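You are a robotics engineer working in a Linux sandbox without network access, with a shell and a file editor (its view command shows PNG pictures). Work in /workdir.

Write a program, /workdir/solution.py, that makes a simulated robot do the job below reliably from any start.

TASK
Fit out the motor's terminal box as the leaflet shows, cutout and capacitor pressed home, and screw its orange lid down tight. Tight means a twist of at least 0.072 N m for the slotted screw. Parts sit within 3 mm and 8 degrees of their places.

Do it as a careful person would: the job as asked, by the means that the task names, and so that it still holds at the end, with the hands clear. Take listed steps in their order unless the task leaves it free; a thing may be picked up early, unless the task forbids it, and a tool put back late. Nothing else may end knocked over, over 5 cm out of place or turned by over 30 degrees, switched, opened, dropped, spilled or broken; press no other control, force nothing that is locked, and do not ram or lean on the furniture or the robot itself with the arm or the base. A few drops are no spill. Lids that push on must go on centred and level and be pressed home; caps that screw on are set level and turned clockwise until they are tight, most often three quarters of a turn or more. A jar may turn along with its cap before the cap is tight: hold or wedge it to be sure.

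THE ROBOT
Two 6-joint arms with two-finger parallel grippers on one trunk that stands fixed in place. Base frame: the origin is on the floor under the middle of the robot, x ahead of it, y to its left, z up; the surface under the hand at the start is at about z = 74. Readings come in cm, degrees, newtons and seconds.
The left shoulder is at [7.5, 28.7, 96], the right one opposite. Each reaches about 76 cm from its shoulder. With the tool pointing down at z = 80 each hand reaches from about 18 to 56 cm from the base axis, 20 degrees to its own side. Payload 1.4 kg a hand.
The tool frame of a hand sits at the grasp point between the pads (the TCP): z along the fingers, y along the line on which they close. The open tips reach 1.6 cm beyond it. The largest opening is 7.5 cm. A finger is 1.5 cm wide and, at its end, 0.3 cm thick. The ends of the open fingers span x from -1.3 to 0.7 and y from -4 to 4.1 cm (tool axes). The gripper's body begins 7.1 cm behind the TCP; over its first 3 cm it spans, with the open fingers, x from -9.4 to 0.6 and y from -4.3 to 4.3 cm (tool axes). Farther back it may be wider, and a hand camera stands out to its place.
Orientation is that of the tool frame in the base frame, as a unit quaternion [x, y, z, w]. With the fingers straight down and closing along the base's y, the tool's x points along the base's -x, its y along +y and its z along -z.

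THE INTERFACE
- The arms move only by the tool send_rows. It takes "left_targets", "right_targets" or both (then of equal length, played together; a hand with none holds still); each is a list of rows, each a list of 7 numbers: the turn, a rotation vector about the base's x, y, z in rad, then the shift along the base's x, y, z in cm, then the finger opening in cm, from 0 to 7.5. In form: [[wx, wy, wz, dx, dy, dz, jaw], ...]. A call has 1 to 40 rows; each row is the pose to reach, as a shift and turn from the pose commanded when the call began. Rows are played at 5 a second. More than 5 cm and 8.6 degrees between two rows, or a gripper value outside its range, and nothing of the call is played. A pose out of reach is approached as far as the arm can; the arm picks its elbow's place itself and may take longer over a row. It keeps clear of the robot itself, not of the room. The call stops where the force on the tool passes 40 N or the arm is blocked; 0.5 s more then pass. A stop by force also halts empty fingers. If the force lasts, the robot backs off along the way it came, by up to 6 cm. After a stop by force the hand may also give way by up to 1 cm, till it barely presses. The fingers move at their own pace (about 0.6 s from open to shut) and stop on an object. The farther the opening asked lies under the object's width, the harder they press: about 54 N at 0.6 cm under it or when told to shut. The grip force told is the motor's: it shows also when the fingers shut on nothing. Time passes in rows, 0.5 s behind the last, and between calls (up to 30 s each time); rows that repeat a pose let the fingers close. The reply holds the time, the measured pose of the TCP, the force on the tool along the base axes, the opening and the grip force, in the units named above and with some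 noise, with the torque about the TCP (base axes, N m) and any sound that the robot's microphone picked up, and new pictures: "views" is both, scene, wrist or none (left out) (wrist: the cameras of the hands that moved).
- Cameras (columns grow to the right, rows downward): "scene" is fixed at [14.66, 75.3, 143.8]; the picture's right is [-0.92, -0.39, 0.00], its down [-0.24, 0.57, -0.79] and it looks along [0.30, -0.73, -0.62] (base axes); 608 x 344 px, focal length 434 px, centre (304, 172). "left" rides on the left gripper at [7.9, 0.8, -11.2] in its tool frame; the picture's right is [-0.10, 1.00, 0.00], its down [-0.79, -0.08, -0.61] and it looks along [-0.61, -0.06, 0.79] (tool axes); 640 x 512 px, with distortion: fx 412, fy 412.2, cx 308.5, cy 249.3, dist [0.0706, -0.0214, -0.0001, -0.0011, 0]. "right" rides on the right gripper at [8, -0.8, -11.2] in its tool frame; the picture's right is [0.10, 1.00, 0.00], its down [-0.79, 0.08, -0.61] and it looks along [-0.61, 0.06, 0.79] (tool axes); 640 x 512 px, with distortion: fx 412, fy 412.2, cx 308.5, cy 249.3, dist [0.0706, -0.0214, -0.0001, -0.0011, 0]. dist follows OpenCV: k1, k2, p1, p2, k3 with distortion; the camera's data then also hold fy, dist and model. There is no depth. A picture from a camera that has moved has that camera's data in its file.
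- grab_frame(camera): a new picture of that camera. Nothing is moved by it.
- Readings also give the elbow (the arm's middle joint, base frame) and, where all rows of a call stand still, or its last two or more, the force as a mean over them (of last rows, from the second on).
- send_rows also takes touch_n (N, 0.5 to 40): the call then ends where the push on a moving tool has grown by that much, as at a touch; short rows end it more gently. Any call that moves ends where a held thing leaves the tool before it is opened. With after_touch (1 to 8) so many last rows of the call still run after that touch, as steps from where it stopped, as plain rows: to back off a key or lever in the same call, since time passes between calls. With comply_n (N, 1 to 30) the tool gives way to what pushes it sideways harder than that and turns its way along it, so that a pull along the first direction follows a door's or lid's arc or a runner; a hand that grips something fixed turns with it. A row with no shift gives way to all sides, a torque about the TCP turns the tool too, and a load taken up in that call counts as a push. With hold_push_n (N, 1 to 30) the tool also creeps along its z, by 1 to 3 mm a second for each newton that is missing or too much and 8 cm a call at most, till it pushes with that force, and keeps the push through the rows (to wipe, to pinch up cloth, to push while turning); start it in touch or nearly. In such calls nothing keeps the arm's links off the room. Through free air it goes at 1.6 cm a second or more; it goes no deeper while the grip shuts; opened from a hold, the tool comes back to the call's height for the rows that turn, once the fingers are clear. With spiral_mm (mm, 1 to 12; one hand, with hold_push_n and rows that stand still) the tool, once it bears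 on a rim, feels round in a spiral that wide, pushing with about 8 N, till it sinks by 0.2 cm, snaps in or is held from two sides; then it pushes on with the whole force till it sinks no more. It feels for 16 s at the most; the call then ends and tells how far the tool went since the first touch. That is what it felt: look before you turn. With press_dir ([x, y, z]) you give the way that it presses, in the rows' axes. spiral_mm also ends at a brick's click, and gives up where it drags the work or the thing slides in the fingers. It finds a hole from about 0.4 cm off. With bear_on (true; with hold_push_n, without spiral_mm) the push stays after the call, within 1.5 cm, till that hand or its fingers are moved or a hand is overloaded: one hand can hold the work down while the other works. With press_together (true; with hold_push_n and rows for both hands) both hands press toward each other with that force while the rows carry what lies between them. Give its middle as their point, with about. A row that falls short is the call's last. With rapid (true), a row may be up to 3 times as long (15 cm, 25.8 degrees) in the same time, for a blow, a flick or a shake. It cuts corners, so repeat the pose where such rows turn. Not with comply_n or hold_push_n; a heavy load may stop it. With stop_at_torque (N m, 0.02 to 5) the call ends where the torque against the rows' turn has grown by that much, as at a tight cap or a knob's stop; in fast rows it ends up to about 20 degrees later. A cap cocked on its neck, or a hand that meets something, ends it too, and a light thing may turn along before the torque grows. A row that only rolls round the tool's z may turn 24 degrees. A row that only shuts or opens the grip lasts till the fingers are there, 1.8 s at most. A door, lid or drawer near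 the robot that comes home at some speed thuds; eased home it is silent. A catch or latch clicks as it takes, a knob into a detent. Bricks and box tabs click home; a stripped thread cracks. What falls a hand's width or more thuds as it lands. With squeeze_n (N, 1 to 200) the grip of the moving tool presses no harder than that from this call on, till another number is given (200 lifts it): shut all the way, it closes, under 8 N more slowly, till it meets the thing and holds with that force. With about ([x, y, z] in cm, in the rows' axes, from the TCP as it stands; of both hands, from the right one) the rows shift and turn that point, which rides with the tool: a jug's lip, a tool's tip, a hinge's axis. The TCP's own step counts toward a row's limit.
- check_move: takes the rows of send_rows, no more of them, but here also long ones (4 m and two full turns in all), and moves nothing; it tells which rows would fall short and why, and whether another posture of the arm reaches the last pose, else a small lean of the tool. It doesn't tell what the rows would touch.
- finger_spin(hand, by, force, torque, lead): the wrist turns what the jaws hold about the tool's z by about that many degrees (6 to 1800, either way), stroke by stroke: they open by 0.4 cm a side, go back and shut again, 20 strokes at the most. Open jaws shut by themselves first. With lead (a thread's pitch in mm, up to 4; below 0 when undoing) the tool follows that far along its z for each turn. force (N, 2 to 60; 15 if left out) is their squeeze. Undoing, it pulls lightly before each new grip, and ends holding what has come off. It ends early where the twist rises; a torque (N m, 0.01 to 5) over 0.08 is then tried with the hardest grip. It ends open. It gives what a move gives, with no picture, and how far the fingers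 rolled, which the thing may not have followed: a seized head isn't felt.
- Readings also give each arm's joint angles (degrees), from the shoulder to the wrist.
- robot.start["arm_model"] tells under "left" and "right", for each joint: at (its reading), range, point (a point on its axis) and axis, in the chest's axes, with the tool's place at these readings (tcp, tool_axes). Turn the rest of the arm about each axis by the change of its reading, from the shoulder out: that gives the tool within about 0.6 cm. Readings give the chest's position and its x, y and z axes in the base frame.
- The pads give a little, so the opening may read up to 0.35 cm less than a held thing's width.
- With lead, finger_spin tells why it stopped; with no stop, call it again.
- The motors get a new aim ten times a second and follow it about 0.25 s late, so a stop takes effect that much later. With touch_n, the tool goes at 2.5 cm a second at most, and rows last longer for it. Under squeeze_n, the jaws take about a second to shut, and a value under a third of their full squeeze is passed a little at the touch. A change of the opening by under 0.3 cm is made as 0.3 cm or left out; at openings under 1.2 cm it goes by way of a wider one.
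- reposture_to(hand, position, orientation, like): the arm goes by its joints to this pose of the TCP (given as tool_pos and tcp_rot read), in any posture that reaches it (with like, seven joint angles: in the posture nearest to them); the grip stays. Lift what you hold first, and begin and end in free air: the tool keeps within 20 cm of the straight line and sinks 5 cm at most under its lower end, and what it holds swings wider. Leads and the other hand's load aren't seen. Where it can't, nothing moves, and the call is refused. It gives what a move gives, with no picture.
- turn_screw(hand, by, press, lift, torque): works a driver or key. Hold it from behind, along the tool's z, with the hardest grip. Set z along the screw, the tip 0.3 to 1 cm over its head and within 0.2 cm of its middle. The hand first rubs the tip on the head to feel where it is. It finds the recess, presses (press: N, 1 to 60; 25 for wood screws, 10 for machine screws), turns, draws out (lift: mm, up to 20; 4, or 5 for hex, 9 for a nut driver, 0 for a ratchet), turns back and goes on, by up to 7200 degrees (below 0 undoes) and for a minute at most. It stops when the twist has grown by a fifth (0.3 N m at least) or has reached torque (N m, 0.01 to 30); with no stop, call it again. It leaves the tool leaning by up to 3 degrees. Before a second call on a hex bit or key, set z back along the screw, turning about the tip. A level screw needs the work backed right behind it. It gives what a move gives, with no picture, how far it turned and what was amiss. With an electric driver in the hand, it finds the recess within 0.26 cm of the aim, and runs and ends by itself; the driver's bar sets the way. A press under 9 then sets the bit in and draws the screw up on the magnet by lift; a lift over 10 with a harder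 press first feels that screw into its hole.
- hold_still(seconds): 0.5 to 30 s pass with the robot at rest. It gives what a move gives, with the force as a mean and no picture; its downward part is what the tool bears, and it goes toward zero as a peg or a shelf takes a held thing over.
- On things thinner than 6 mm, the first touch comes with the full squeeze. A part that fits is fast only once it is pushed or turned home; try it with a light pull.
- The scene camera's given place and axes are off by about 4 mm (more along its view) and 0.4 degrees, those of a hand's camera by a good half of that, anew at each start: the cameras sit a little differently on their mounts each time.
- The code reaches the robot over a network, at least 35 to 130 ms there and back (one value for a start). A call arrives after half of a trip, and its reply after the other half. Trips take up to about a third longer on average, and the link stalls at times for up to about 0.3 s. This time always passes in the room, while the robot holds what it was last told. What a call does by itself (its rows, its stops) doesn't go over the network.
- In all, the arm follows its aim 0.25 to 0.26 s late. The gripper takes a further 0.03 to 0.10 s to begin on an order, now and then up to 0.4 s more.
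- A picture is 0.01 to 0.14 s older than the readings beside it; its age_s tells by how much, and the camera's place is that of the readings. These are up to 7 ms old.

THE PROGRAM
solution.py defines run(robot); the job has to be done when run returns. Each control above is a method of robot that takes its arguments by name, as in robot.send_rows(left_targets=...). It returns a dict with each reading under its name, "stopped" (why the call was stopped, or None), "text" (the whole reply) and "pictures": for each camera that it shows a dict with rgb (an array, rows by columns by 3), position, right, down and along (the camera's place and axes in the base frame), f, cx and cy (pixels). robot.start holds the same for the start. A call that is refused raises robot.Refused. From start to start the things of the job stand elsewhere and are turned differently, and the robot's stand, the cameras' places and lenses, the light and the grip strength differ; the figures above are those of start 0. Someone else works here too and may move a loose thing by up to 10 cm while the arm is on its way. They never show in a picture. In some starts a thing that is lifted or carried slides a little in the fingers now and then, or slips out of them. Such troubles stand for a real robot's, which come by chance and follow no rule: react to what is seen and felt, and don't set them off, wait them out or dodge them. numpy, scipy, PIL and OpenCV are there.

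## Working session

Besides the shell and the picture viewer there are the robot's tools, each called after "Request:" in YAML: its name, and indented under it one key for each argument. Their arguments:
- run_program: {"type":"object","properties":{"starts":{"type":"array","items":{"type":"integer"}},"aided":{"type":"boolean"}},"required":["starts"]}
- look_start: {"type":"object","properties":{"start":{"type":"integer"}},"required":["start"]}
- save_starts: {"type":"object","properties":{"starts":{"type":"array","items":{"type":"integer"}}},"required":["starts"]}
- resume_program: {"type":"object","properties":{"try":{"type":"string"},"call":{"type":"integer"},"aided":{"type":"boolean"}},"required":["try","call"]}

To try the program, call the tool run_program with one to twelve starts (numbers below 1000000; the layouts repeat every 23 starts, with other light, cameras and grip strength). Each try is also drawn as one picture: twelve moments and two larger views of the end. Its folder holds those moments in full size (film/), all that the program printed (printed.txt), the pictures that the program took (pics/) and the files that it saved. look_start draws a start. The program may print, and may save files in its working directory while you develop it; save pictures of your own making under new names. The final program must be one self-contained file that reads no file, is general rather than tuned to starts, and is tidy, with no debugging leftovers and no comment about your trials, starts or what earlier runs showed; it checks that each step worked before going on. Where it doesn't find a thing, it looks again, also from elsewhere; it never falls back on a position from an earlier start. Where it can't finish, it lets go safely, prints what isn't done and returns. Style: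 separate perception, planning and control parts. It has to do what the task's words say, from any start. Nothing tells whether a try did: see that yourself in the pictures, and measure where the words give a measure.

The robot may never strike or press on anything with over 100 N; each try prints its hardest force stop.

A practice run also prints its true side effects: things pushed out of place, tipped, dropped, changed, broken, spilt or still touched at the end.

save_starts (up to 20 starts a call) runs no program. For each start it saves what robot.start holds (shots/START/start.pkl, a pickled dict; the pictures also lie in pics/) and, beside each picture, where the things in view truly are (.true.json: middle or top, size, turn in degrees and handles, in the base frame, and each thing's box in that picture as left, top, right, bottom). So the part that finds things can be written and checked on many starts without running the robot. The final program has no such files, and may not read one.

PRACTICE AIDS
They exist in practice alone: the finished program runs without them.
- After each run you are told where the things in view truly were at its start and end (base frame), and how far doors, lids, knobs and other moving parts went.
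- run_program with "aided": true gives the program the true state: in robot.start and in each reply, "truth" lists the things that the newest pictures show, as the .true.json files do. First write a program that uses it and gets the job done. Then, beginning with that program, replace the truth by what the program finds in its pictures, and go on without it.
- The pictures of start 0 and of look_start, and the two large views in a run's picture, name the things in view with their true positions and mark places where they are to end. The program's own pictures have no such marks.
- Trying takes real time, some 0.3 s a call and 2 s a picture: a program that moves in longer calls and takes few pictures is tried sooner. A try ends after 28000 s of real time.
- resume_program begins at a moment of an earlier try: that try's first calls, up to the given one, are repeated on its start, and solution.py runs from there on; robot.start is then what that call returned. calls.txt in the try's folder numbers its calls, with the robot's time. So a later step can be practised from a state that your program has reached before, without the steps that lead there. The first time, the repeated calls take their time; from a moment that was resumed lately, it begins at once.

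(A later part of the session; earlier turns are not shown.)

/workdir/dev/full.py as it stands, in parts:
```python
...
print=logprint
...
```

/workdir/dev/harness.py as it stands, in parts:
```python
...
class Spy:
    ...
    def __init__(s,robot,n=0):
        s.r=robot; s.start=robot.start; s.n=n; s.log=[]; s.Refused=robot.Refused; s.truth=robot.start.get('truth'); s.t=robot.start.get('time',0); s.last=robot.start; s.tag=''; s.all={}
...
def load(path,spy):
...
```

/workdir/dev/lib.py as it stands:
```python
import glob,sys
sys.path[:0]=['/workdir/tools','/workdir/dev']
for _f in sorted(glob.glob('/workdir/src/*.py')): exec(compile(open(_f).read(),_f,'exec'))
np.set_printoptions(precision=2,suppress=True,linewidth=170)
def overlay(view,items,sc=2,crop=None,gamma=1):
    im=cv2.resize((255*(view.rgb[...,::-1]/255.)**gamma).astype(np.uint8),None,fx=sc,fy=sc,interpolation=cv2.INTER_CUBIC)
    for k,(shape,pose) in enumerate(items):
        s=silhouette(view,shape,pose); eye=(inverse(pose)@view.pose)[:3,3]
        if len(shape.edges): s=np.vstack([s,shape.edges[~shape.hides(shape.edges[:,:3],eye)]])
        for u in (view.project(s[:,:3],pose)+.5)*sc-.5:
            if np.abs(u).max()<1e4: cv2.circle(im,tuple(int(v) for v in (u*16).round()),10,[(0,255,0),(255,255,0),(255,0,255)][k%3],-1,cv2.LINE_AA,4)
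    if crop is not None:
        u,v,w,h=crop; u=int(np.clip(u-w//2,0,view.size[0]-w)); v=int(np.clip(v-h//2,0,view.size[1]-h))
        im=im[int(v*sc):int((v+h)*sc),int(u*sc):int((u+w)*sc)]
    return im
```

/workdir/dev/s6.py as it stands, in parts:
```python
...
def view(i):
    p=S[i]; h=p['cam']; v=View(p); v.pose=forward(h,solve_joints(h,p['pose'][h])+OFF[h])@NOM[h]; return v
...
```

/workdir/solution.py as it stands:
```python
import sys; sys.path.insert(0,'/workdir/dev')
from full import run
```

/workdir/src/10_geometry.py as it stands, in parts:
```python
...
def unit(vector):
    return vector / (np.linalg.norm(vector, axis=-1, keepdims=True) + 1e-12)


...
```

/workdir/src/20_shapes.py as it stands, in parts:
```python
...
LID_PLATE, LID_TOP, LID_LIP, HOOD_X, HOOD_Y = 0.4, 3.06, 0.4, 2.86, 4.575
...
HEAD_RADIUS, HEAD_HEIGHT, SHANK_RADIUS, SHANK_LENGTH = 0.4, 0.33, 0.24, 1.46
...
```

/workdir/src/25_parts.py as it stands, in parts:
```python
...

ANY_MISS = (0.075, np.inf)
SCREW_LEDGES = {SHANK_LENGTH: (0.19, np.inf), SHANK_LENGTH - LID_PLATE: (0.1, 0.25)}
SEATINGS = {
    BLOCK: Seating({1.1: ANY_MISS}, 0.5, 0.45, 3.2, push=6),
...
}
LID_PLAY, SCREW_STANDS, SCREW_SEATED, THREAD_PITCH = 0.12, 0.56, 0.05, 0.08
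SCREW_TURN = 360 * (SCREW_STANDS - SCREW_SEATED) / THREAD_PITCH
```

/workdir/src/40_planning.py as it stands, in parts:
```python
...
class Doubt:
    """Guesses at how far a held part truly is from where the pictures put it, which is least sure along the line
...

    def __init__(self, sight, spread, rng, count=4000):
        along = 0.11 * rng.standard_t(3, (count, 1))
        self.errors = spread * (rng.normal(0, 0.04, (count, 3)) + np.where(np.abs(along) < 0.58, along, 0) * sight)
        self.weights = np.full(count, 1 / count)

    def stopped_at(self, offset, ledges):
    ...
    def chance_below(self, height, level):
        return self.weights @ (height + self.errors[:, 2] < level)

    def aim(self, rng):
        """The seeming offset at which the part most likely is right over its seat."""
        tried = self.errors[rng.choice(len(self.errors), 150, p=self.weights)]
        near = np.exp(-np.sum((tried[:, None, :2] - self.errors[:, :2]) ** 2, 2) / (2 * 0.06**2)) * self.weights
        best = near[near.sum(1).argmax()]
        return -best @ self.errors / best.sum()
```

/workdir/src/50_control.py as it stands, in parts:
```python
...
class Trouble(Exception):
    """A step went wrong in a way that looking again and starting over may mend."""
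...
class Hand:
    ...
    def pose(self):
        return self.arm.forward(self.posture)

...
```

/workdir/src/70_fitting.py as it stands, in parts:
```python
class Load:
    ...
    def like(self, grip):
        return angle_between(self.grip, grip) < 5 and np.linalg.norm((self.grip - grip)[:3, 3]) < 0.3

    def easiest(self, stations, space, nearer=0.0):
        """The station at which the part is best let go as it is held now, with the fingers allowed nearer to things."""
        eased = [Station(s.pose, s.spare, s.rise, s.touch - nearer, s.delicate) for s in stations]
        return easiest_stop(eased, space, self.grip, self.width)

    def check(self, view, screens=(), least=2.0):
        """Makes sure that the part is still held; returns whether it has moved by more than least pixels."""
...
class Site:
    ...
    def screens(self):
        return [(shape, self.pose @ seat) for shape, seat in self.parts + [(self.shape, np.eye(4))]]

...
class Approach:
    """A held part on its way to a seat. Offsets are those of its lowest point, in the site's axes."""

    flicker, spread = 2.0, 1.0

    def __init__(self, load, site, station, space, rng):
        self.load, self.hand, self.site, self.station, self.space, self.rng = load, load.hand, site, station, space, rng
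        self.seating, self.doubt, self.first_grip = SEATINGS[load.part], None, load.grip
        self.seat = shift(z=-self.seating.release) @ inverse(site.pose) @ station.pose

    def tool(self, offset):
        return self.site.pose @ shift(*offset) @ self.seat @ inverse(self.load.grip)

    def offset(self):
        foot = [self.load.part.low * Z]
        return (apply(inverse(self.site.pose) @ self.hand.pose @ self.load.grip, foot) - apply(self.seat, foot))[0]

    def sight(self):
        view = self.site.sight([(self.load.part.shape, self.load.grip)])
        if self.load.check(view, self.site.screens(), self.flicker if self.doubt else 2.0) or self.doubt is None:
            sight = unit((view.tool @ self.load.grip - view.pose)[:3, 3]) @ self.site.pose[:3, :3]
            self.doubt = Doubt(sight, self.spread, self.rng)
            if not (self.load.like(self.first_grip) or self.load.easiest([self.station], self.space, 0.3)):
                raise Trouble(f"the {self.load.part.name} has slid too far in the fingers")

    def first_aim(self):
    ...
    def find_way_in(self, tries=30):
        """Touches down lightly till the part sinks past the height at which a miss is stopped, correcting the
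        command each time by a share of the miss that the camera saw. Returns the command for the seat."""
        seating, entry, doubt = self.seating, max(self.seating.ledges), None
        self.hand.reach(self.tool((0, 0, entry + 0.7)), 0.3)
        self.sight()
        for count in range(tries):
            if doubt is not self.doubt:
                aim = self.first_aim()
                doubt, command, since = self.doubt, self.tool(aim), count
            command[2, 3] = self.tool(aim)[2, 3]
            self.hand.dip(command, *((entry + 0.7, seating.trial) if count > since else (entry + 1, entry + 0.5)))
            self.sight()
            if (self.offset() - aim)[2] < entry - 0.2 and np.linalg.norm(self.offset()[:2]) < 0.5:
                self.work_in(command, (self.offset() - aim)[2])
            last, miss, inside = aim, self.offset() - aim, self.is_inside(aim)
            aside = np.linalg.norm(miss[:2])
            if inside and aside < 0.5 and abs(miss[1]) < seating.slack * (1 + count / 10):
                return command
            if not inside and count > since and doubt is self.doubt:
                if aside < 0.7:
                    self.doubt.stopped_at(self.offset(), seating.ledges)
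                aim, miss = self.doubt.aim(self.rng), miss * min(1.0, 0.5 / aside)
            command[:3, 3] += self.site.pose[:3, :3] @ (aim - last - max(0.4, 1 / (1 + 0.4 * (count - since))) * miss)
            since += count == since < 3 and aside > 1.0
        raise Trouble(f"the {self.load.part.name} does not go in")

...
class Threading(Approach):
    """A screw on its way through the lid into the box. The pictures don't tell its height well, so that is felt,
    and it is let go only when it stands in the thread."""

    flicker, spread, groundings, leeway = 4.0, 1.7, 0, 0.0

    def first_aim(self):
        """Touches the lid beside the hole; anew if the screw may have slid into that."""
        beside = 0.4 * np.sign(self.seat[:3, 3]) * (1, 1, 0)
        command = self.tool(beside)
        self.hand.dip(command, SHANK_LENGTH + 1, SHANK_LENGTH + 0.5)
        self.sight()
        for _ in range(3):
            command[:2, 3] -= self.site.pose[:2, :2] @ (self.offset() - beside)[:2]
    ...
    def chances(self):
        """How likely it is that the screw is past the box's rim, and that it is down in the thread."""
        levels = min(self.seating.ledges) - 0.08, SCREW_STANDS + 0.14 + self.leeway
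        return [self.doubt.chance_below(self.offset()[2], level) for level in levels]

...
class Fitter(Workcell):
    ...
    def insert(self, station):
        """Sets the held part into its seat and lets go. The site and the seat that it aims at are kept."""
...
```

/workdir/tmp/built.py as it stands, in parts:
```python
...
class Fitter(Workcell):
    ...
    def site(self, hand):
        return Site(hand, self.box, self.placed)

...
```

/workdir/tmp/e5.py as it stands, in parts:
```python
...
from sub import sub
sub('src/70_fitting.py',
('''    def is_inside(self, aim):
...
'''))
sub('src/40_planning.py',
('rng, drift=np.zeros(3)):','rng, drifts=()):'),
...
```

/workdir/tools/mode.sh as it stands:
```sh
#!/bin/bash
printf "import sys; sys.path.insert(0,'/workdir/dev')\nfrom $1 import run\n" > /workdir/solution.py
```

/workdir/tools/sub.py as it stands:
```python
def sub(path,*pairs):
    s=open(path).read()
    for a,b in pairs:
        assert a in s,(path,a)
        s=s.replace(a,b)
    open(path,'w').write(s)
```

```bash
cd /workdir && cat src/80_steps.py; cat dev/full.py
```

```text
class Job(Fitter):
    """The leaflet's steps, each tried till it is seen to have worked."""

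    def __init__(self, robot):
        super().__init__(robot)
        self.holes = [frame(pos=hole + LID_PLATE * Z) for hole in HOLES]

    def persist(self, step, tries=10):
        """Does a step, and starts it over after any trouble that may be mended."""
        for attempt in range(tries):
            try:
                if attempt:
                    self.recover()
                return step()
            except Trouble as trouble:
                if isinstance(trouble, Missing) or attempt == tries - 1:
                    raise
                print(f"Trying again: {trouble}.")
            finally:
                if self.clutter:
                    self.clutter.slack = 0.0

    def look_over(self):
        self.persist(self.survey, 3)
        self.map_bench(list(PARTS) + [SCREW] * (len(self.holes) - 1))

    def bring(self, part, seats):
        """Fetches a part, if need be by way of other places on the bench, and sets it into one of the seats."""
        goals = self.goals(part, seats)
        for _ in range(6):
            thing = self.locate(part)
            move = self.next_move(thing, goals)
            if move.stroke is not None:
                self.rake(thing, move)
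                continue
            self.pick(thing, move)
            station = self.target(move, goals)
            if station and move.final:
                self.insert(station)
                return
            self.put_down(station)
        raise Trouble(f"the {part.name} does not get any nearer to its place")

    def sightings_of(self, place, distance, count=3, near=None, **wishes):
        """Pictures of a place in the box's frame from several sides, each with the site fitted to it. If a hand
        is near a site and looks down on the place, its picture comes first."""
        views = []
        if near and unit((near.hand.pose @ near.hand.mount)[:3, 3] - apply(self.box, [place])[0])[2] > 0.6:
            with contextlib.suppress(Trouble):
                yield near.sight(), near
        for _ in range(count):
            views.append(self.look_at(apply(self.box, [place])[0], distance, views, **wishes))
            site = Site(self, self.hands[views[-1].hand])
            with contextlib.suppress(Trouble):
                yield site.fit_to(views[-1]), site

    def seated(self, part, site, seat):
        """How far a part is from its seat, or None if it isn't there. Pictures that show it near its seat have to
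        outnumber those that show it well away."""
        votes, tolerance = 0, {CAPACITOR: (0.3, 0.8, 0.45), SCREW: (0.45, 0.45, 0.6)}.get(part, (0.3, 0.3, 0.45))
        for view, site in self.sightings_of(seat[:3, 3], 18, 4, site):
            pose = find_seated(view, part, site.pose @ seat, site.screens())
            if pose is not None:
                offset = (inverse(site.pose) @ pose - seat)[:3, 3]
                miss = np.linalg.norm(offset / tolerance)
                votes += int(miss < 1) - int(miss > 1.5)
                if votes > 0:
                    return offset
        return None

    def install(self, part, seats):
        """Sets a part into one of the seats, unless it has dropped into one in a try that went wrong. Returns
        the seat and how far the part is from it."""
        for fresh in (False, True):
            if fresh:
                self.bring(part, seats)
            if self.aimed:
                site, seat = self.aimed[0], self.aimed[1] @ shift(z=SCREW_STANDS * (part is SCREW))
                offset = self.seated(part, site if fresh else None, seat)
                self.aimed = None
                if offset is not None:
                    self.placed.append((part, seat))
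                    return seat, offset
        self.lost.append(self.box[:3, 3])
        raise Trouble(f"the {part.name} is not in its place")

    def fit(self, part):
        seat, offset = self.persist(functools.partial(self.install, part, part.seats))
        off_centre = itertools.chain([abs(offset[1]) > 0.15], itertools.repeat(True))

        def home():
            return not SEATINGS[part].snaps or any(hand.snapped for hand in self.hands.values())

        def press():
            if not home() and part is CAPACITOR and next(off_centre):
                self.centre_capacitor(seat)
            if not home():
                self.press_home(part, seat)
            if not home():
                raise Trouble(f"the {part.name} has not snapped home")

        self.persist(press, 4)

    def lid_offset(self):
        """The lid's pose in the box's frame, seen from the side; None if no picture shows it on the box."""
        views = []
        for _ in range(4):
            views.append(self.look_at(self.box[:3, 3] - Z, 22, views, self.box[:3, 0], 72, apply(self.box, WALLS.points)))
            offset = lid_on_box(views[-1], self.box)
            if offset is not None:
                return offset
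        return None

    def cover(self):
        """Puts the lid on, and lifts and sets it again till its holes are over the box's."""
        aim = np.eye(4)
        for count in range(6):
            self.bring(LID, [aim @ seat for seat in LID.seats])
            self.aimed = None
            self.placed.append((LID, np.eye(4)))
            offset = self.lid_offset()
            if offset is not None and abs(offset[1, 3]) < LID_PLAY + 0.02 * count and offset[2, 3] < LID_LIP / 2:
                self.lid_slip = offset[1, 3]
                self.holes = [shift(y=-self.lid_slip) @ hole for hole in self.holes]
                return
            self.placed.pop()
            self.loose.append(Thing(LID, 0, self.box))
            self.loose[-1].pose = self.box @ (np.eye(4) if offset is None else offset)
            aim = aim if offset is None or abs(offset[1, 3]) > 0.25 else shift(y=-0.7 * offset[1, 3]) @ aim
        raise Trouble("the lid does not sit squarely on the box")

    def screw_in(self, hole):
        """The entry of the screw that stands in a hole, among the placed parts; or None."""
        return next((p for p in self.placed if p[0] is SCREW and np.allclose(hole[:2, 3], p[1][:2, 3])), None)

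    def start_screw(self, holes):
        """Stands a screw in whichever of these holes is free and easiest."""
        seats = [hole @ turn for hole in holes if not self.screw_in(hole) for turn in SCREW.seats]
        self.persist(functools.partial(self.install, SCREW, seats), 12)

    def screw_height(self, hole):
        """How high a screw's head stands over the lid, seen from the side; None if no picture shows it."""
        for view, site in self.sightings_of(hole[:3, 3], 15, along=self.box[:3, 1], steepest=65):
            height = head_height(view, site.pose @ hole, site.screens())
            if height is not None:
                return height
        return None

    def tighten(self, hole):
        screw = self.screw_in(hole)
        others = self.placed = [entry for entry in self.placed if entry is not screw]
        try:
            plan = plan_strokes([self.space(hand) for hand in self.usable], (self.box @ hole)[:3, 3])
            if plan is None:
                raise Missing("the screw cannot be reached for turning")
            hand = self.hands[plan[0]]
            self.travel(hand, hand.arm.solve(shift(z=STROKE_LIFT + 1) @ plan[1][0]), STROKE_OPENING)
            tight = Driver(Site(self, hand), inverse(self.box) @ plan[1]).tighten(1.4 * SCREW_TURN)
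            hand.reach(shift(z=1.5) @ hand.pose)
            height = self.screw_height(hole)
        finally:
            self.placed = others + [screw]
        if not tight or height is None or height > SCREW_SEATED + 0.15:
            raise Trouble("a screw is not yet tight on the lid")
        self.placed = others + [(SCREW, hole @ shift(z=SCREW_SEATED))]

    def screw_down(self, hole):
        """Tightens the screw in a hole. If that fails and it turns out not to be there, it is set anew."""
        for last in (False, False, True):
            if not self.screw_in(hole):
                self.start_screw([hole])
            try:
                return self.persist(functools.partial(self.tighten, hole), 2)
            except Trouble as trouble:
                if last or isinstance(trouble, Missing):
                    raise
            self.recover()
            screw = self.screw_in(hole)
            self.placed = [entry for entry in self.placed if entry is not screw]
            if self.seated(SCREW, None, screw[1]) is None:
                self.lost.append((self.box @ hole)[:3, 3])
            else:
                self.placed.append(screw)

    def steps(self):
        """Each step's name, the step, and whether the later ones depend on it."""
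        yield "look over the bench", self.look_over, True
        for part in FITTINGS:
            yield f"fit the {part.name}", functools.partial(self.fit, part), True
        yield "put the lid on", functools.partial(self.persist, self.cover), True
        for number in range(len(self.holes)):
            yield f"set screw {number + 1}", functools.partial(self.start_screw, self.holes), False
        for number in (0, 3, 1, 2):
            yield f"tighten the screw in hole {number + 1}", functools.partial(self.screw_down, self.holes[number]), False

    def withdraw(self):
        """Sets down what a hand still holds and takes both arms away from the work."""
        for step in (self.recover, *(functools.partial(self.park, hand) for hand in self.hands.values())):
            try:
                self.persist(step, 3)
            except Exception as trouble:
                print(f"While withdrawing: {trouble}.")


def run(robot):
    job, undone, blocked = Job(robot), [], False
    for name, step, needed in job.steps():
        try:
            if not blocked:
                step()
                continue
        except Exception as trouble:
            print(f"Could not {name}: {trouble}.")
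            job.withdraw()
            blocked = needed or job.load is not None
        undone.append(name)
    job.withdraw()
    print("Not done: " + "; ".join(undone) + "." if undone else "The box is fitted out and its lid is screwed down.")
import builtins, io, re
LOG=open('log.txt','w',buffering=1); say=builtins.print
def logprint(*a,**k):
    k.pop('file',None); k.pop('flush',None); say(*a,file=LOG,**k)
from tracer import *
import tracer, harness
for m in (lib,tracer,harness): m.print=logprint
print=logprint
def stamp(): return f'[{S.spy.n} t={S.spy.t:.0f}]'
def near(part,p):
    t=sorted(S.spy.true(KEY[part]),key=lambda t:np.linalg.norm(np.array(t['centre'][:2])-p[:2]))
    return t and (np.round(t[0]['centre'],1).tolist(),t[0]['tilt'],t[0]['yaw'])
after(Hand,'dip',lambda r,h,p,hi,lo:None)
def on_plan(mv,c,th,goals):
    if mv is None: return print(stamp(),'PLAN none',th.part.name,th.pose[:2,3])
    T=th.pose@mv.tool
    if mv.stroke is not None: return print(stamp(),'PLAN RAKE',th.part.name,th.pose[:2,3],mv.hand,f'cost {mv.cost:.1f} slack {c.clutter.slack} lean {lean(T)} stroke',mv.stroke,'tip',apply(T,[TIP_Z*Z])[0],'true',near(th.part,th.pose[:3,3]))
    print(stamp(),'PLAN',th.part.name,th.pose[:2,3],'rest',th.rest,f'score {th.score:.2f}',mv.hand,'final' if mv.final else f'stop {mv.target.pose[:2,3]}',f'lean {lean(T)} cost {mv.cost:.1f}',f'ASKEW tilt {np.degrees(np.arcsin(T[2,1])):.0f} yaw {wrap(heading(T[:3,1])-heading((th.pose@inverse(mv.grip))[:3,1])):.0f} o {mv.opening:.1f}' if mv.askew else '','true',near(th.part,th.pose[:3,3]))
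after(Fitter,'plan',on_plan)
def on_tips(r,v,t,level):
    print('  tips',None if r is None else apply(inverse(v.tool),[r[:3,3]])[0],f'lv{lowest_point(v.tool,v.opening)-TABLE_Z:+.2f}/{level-TABLE_Z:+.2f}'.replace(".",","))
    save_overlay(f'{S.spy.n}_tips',v,[(t.part.shape,t.pose if r is None else r)],t.pose[:3,3],160,3)
after(lib,'find_at_fingertips',on_tips)
after(Fitter,'target',lambda r,c,mv,g:print('  grip change',tw(c.load.grip@inverse(mv.grip))[:3].round(),(c.load.grip-mv.grip)[:3,3],'goal' if r else 'NO GOAL'))
after(Fitter,'centre_capacitor',lambda r,c,s:print(stamp(),'centred'))
after(Fitter,'put_down',lambda r,c,s=None:print(stamp(),'put down',c.loose[-1].pose[:2,3]))
after(Fitter,'press_home',lambda r,c,p,s:print(stamp(),'pressed',r))
after(Workcell,'inspect',lambda r,c,t:r or print(stamp(),'LOST',t.part.name,t.pose[:2,3],near(t.part,t.pose[:3,3])))
after(Workcell,'take_stock',lambda r,c,g,w,*a:print(stamp(),'stock',[(t.part.name[-5:],t.pose[:2,3].round().tolist()) for t in r]))
after(Covering,'set_on',lambda r,A,t:print('  on',tw(inverse(A.site.pose@A.seat)@A.hand.pose@A.load.grip)))
after(Covering,'offset',lambda r,A:print('  lid off',r))
def on_seated(r,v,part,pose,screens):
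    print(stamp(),'seated',None if r is None else tw(inverse(pose)@r),truth(part))
    save_overlay(f'{S.spy.n}_seated',v,[(part.shape,pose if r is None else r)],pose[:3,3],200,2)
after(lib,'find_seated',on_seated)
def on_side(r,v,lid):
    print(stamp(),'lid_on_box',None if r is None else tw(r),truth(LID)); save_overlay(f'{S.spy.n}_side',v,[(LID.shape,lid)]+([(WALLS,lid@inverse(r))] if r is not None else []))
after(lib,'lid_on_box',on_side)
def on_head(r,v,hole,scr):
    print(stamp(),'head',r,truth(SCREW)); save_overlay(f'{S.spy.n}_head',v,[(HEAD,hole@shift(z=r or 0))],hole[:3,3],120,3)
after(lib,'head_height',on_head)
after(Driver,'take_hold',lambda r,d:print(f' {S.spy.n} hold',d.miss(),d.hand.opening,f'{d.site.fit.share:.2f}',end=''))
after(Driver,'stroke',lambda r,d:print(' ->',r,[(t[2],int(t[4])) for t in truth(SCREW)]))
after(lib,'plan_strokes',lambda r,*a:print(stamp(),'STROKES',r and (r[0],5*len(r[1]),lean(r[1][0]))))
after(Hand,'look',lambda v,h:setattr(v,'call',S.spy.n))
REC=open('records.pkl','wb')
def record(name):
    f=getattr(lib,name)
    def g(*a):
        b=io.BytesIO(); Light(b).dump((a,S.spy.truth)); pickle.dump((name,S.spy.n,b.getvalue()),REC); REC.flush()
        return f(*a)
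    setattr(lib,name,g)
for _n in ('find_at_fingertips','lid_on_box','find_seated','head_height','find_again','fit_held'): record(_n)
TROUBLES=[]
_init=Trouble.__init__
def tinit(s,*a):
    _init(s,*a); print(stamp(),'TROUBLE',*a)
    if 'torque gr' in str(a[0]): return
    TROUBLES.append(f'{S.spy.n}:'+re.sub('stopped in row . ','',str(a[0]))[4:40])
    if hasattr(S,'view'): cv2.imwrite(f'{S.spy.n}_trouble.jpg',S.view.rgb[...,::-1])
Trouble.__init__=tinit
def checkpoint(c,spy,name):
    c.truth=[t for t in [*getattr(c,'truth',[]),*spy.all.values()] if name=='survey' or 'motor' in t['name']]
    if name!='survey': c.views=list(c.lenses().values()); c.sightings={}
    dump(c,spy,name)
def run(robot,stop=99):
    try:
        spy,c=revive(robot); out=[]; t0=time.process_time()
        for k,(name,step,needed) in enumerate(c.steps()):
            if k<c.done or k>=stop: continue
            print(stamp(),'=====',name)
            try: step(); out.append(f'{k}:{spy.t:.0f}')
            except Trouble as e:
                out.append(f'FAIL {name}: {e}'); c.withdraw()
                if needed: break
            c.done=k+1; checkpoint(c,spy,'survey' if k==0 else f's{k}')
        c.withdraw()
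    except Exception: say(traceback.format_exc(limit=-3))
    say(' '.join(out),f'cpu {time.process_time()-t0:.0f}'); say(len(TROUBLES),TROUBLES[:8]); spy.save()
```

```bash
cd /workdir && grep -n "SHANK_LENGTH\b.*=\|LID_PLATE.*=" src/20_shapes.py | head -3; cat > tmp/e1.py <<'EOF'
import sys; sys.path.insert(0,'tools')
from sub import sub
sub('src/25_parts.py',
('''SCREW_LEDGES = {SHANK_LENGTH: (0.19, np.inf), SHANK_LENGTH - LID_PLATE: (0.1, 0.25)}
''','''LID_PLAY, SCREW_STANDS, SCREW_SEATED, THREAD_PITCH = 0.12, 0.56, 0.05, 0.08
SCREW_TURN = 360 * (SCREW_STANDS - SCREW_SEATED) / THREAD_PITCH
SCREW_LEDGES = {SHANK_LENGTH: (0.19, np.inf), SHANK_LENGTH - LID_PLATE: (0.1, 0.25), SCREW_STANDS: (-1.0, 0.15)}
'''),
('''}
LID_PLAY, SCREW_STANDS, SCREW_SEATED, THREAD_PITCH = 0.12, 0.56, 0.05, 0.08
SCREW_TURN = 360 * (SCREW_STANDS - SCREW_SEATED) / THREAD_PITCH
''','''}
''') if False else ('ANY_MISS = (0.075, np.inf)','ANY_MISS = (0.075, np.inf)'))
s=open('src/25_parts.py').read()
tail='''LID_PLAY, SCREW_STANDS, SCREW_SEATED, THREAD_PITCH = 0.12, 0.56, 0.05, 0.08
SCREW_TURN = 360 * (SCREW_STANDS - SCREW_SEATED) / THREAD_PITCH
'''
assert s.endswith(tail); open('src/25_parts.py','w').write(s[:-len(tail)])
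sub('src/40_planning.py',
('''    def __init__(self, sight, spread, rng, count=4000):
        along = 0.11 * rng.standard_t(3, (count, 1))
        self.errors = spread * (rng.normal(0, 0.04, (count, 3)) + np.where(np.abs(along) < 0.58, along, 0) * sight)
        self.weights = np.full(count, 1 / count)
''','''    def __init__(self, sight, spread, farther, rng, count=4000):
        along = 0.11 * rng.standard_t(3, (count, 1))
        along = farther + spread * np.where(np.abs(along) < 0.58, along, 0)
        self.errors = spread * rng.normal(0, 0.04, (count, 3)) + along * sight
        self.sight, self.weights, self.rng = sight, np.full(count, 1 / count), rng

    def seen_to_move(self, by):
        """The part has slid by this much, or it only seems so."""
        count = len(self.errors)
        along = self.rng.normal(0, np.linalg.norm(by) / 2, (count, 1))
        self.errors += along * self.sight - self.rng.uniform(0, 1, (count, 1)) * by
'''),
('''    def aim(self, rng):''','''    def aim(self):'''),
('''self.errors[rng.choice(len(self.errors), 150''','''self.errors[self.rng.choice(len(self.errors), 150'''))
sub('src/70_fitting.py',
('''    """A held part on its way to a seat. Offsets are those of its lowest point, in the site's axes."""

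    flicker, spread = 2.0, 1.0
''','''    """A held part on its way to a seat. Offsets are those of its lowest point, in the site's axes. The part counts
    as moved in the fingers from flicker pixels on, and what was felt of it is forgotten from creep cm on."""

    flicker, creep, spread, farther = 2.0, 0.0, 1.0, 0.0
'''),
('''        if self.load.check(view, self.site.screens(), self.flicker if self.doubt else 2.0) or self.doubt is None:
            sight = unit((view.tool @ self.load.grip - view.pose)[:3, 3]) @ self.site.pose[:3, :3]
            self.doubt = Doubt(sight, self.spread, self.rng)
            if not (self.load.like(self.first_grip) or self.load.easiest([self.station], self.space, 0.3)):
                raise Trouble(f"the {self.load.part.name} has slid too far in the fingers")
''','''        before = self.offset()
        if not self.load.check(view, self.site.screens(), self.flicker if self.doubt else 2.0) and self.doubt:
            return
        if self.doubt and np.linalg.norm(self.offset() - before) < self.creep:
            self.doubt.seen_to_move(self.offset() - before)
        else:
            sight = unit((view.tool @ self.load.grip - view.pose)[:3, 3]) @ self.site.pose[:3, :3]
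            self.doubt = Doubt(sight, self.spread, self.farther, self.rng)
        if not (self.load.like(self.first_grip) or self.load.easiest([self.station], self.space, 0.3)):
            raise Trouble(f"the {self.load.part.name} has slid too far in the fingers")
'''),
('self.doubt.aim(self.rng)','self.doubt.aim()'),
('''    flicker, spread, groundings, leeway = 4.0, 1.7, 0, 0.0
''','''    flicker, creep, spread, farther = 4.0, 0.25, 1.7, 0.12
    groundings, leeway = 0, 0.0
'''),
('levels = min(self.seating.ledges) - 0.08,','levels = SHANK_LENGTH - LID_PLATE - 0.08,'))
EOF
python tmp/e1.py && tail -15 src/25_parts.py; grep -n "Doubt\|\.aim(" dev/tracer.py dev/full.py dev/harness.py; cat dev/tracer.py
```

```text
179:LID_PLATE, LID_TOP, LID_LIP, HOOD_X, HOOD_Y = 0.4, 3.06, 0.4, 2.86, 4.575
189:HEAD_RADIUS, HEAD_HEIGHT, SHANK_RADIUS, SHANK_LENGTH = 0.4, 0.33, 0.24, 1.46
        self.push, self.snaps, self.slack = push, snaps, slack


ANY_MISS = (0.075, np.inf)
LID_PLAY, SCREW_STANDS, SCREW_SEATED, THREAD_PITCH = 0.12, 0.56, 0.05, 0.08
SCREW_TURN = 360 * (SCREW_STANDS - SCREW_SEATED) / THREAD_PITCH
SCREW_LEDGES = {SHANK_LENGTH: (0.19, np.inf), SHANK_LENGTH - LID_PLATE: (0.1, 0.25), SCREW_STANDS: (-1.0, 0.15)}
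SEATINGS = {
    BLOCK: Seating({1.1: ANY_MISS}, 0.5, 0.45, 3.2, push=6),
    CUTOUT: Seating({0.6: ANY_MISS}, 0.33, -0.05, 3.1, push=18, snaps=True),
    CAPACITOR: Seating({1.6: ANY_MISS}, 1.2, 0.75, 3.0, release=0.8, push=0, snaps=True, slack=0.1),
    GROMMET: Seating({1.9: ANY_MISS, 1.6: ANY_MISS}, 1.25, 0.95, 3.0, push=9),
    LID: Seating({LID_LIP: ANY_MISS}, 0.2, -0.3, 3.0, slack=0.06),
    SCREW: Seating(SCREW_LEDGES, 0.84, 0.6, 3.0, release=0.7, push=0),
}
dev/tracer.py:22:after(Doubt,'aim',lambda r,*a:setattr(S,'aim',r))
from harness import *
import traceback
def tw(P): t=twist(P); return np.r_[np.degrees(t[:3]),t[3:]]
def lean(P): return int(np.degrees(np.arccos(-P[2,2]))*(1 if P[2,0]>0 else -1))
KEY={BLOCK:'block',CUTOUT:'cutout',CAPACITOR:'capac',GROMMET:'grommet',LID:'lid',SCREW:'slotted'}
S=type('S',(),{})(); S.pics=True; S.verbose=True
def truth(part):
    m=[t for t in S.c.truth if 'motor' in t['name']][0]; B=frame(rz(m['yaw']+90),[*m['centre'][:2],88.6])@shift(0,.9,0)
    return [(*apply(inverse(B),[t['centre']])[0].round(1).tolist(),t['tilt'],wrap(t['yaw']-m['yaw'])) for t in S.spy.true(KEY[part]) if t['centre'][2]>80]
def after(owner,name,fn):
    f=getattr(owner,name)
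    def g(*a,**k):
        r=f(*a,**k); fn(r,*a,**k); return r
    setattr(owner,name,g)
def keep(r,h): S.view=r
after(Hand,'look',keep)
def on_sight(r,A):
    v=S.view; f=fit_held(v,A.load.part,A.load.grip,A.site.screens())
    if S.verbose: print(f'  {S.spy.n} aim',getattr(S,'aim',0),'off',A.offset(),f'site {A.site.fit.share:.2f} part {f.share:.2f}',(inverse(v.tool)@f.pose)[[0,2],3],*sorted(truth(A.load.part),key=lambda t:np.linalg.norm(np.array(t[:2])-A.seat[:2,3]))[:1])
    if S.pics: save_overlay(f'{S.spy.n}_{KEY[A.load.part]}',v,[(A.site.shape,A.site.pose),(A.load.part.shape,v.tool@A.load.grip)],(v.tool@A.load.grip)[:3,3],200,2)
after(Approach,'sight',on_sight)
after(Doubt,'aim',lambda r,*a:setattr(S,'aim',r))
after(Hand,'bear',lambda r,h,p,pt,n,rows=2:S.verbose and rows==2 and print(f'  bear {n}',(h.pose-p)[:3,3],h.force))
def on_again(r,v,t):
    print(' again',None if r is None else tw(inverse(t.pose)@r)[2:])
    if S.pics: save_overlay(f'{S.spy.n}_pre',v,[(t.part.shape,t.pose if r is None else r)],t.pose[:3,3],200,2)
after(lib,'find_again',on_again)
def on_pick(r,c,t,mv):
    print(f'picked {t.part.name} {mv.hand} w{mv.width} lean {lean(t.pose@mv.tool)}/{lean(mv.target.pose@mv.tool)} cost {mv.cost:.1f}',inverse(mv.tool)[:3,3],c.load.grip[:3,3],c.load.hand.opening)
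    if S.pics: save_overlay(f'{S.spy.n}_held',S.view,[(t.part.shape,S.view.tool@c.load.grip)],(S.view.tool@c.load.grip)[:3,3],200,2)
after(Fitter,'pick',on_pick)
def revive(robot):
    if robot.start['time']<1: spy=Spy(robot); c=Job(spy); c.done=0
    else: spy,c=resume(robot,matching(robot)); c.__dict__.setdefault('done',1)
    for k,v in Job(spy).__dict__.items(): c.__dict__.setdefault(k,v)
    S.spy,S.c=spy,c
    return spy,c
def truth(part):
    m=[t for t in [*getattr(S.c,'truth',[]),*S.spy.all.values()] if 'motor' in t['name']][-1]; B=frame(rz(m['yaw']+90),[*m['centre'][:2],88.6])@shift(0,.9,0)
    return [(*apply(inverse(B),[t['centre']])[0].round(1).tolist(),t['tilt'],wrap(t['yaw']-m['yaw'])) for t in S.spy.true(KEY[part]) if t['centre'][2]>80]
_truth=truth
def truth(part):
    try: return _truth(part)
    except IndexError: return []
```

```bash
cd /workdir/dev && cat > t51.py <<'EOF'
from lib import *
rng=np.random.default_rng(0)
d=Doubt(unit(np.array([0.6,0,-0.8])),1.7,0.12,rng)
print(d.aim(), d.chance_below(0.9,0.98))
d.stopped_at(np.array([0.5,0.4,1.7]),SCREW_LEDGES); print(d.aim())
d.seen_to_move(np.array([0.1,0,0.1])); print(d.aim())
d.stopped_at(d.aim()+(0,0,0.6),SCREW_LEDGES); print(d.aim(), d.chance_below(0.85,0.98), d.chance_below(0.85,0.7))
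EOF
python t51.py && cd .. && python -m pyflakes src/70_fitting.py 2>/dev/null | grep -v undefined | head; tools/mode.sh short; cat solution.py
```

```text
[-0.07 -0.    0.09] 0.8347500000000007
[-0.16  0.    0.22]
[-0.1  -0.    0.27]
[-0.12  0.    0.3 ] 0.9992816273516795 0.9894940702521814
import sys; sys.path.insert(0,'/workdir/dev')
from short import run
```

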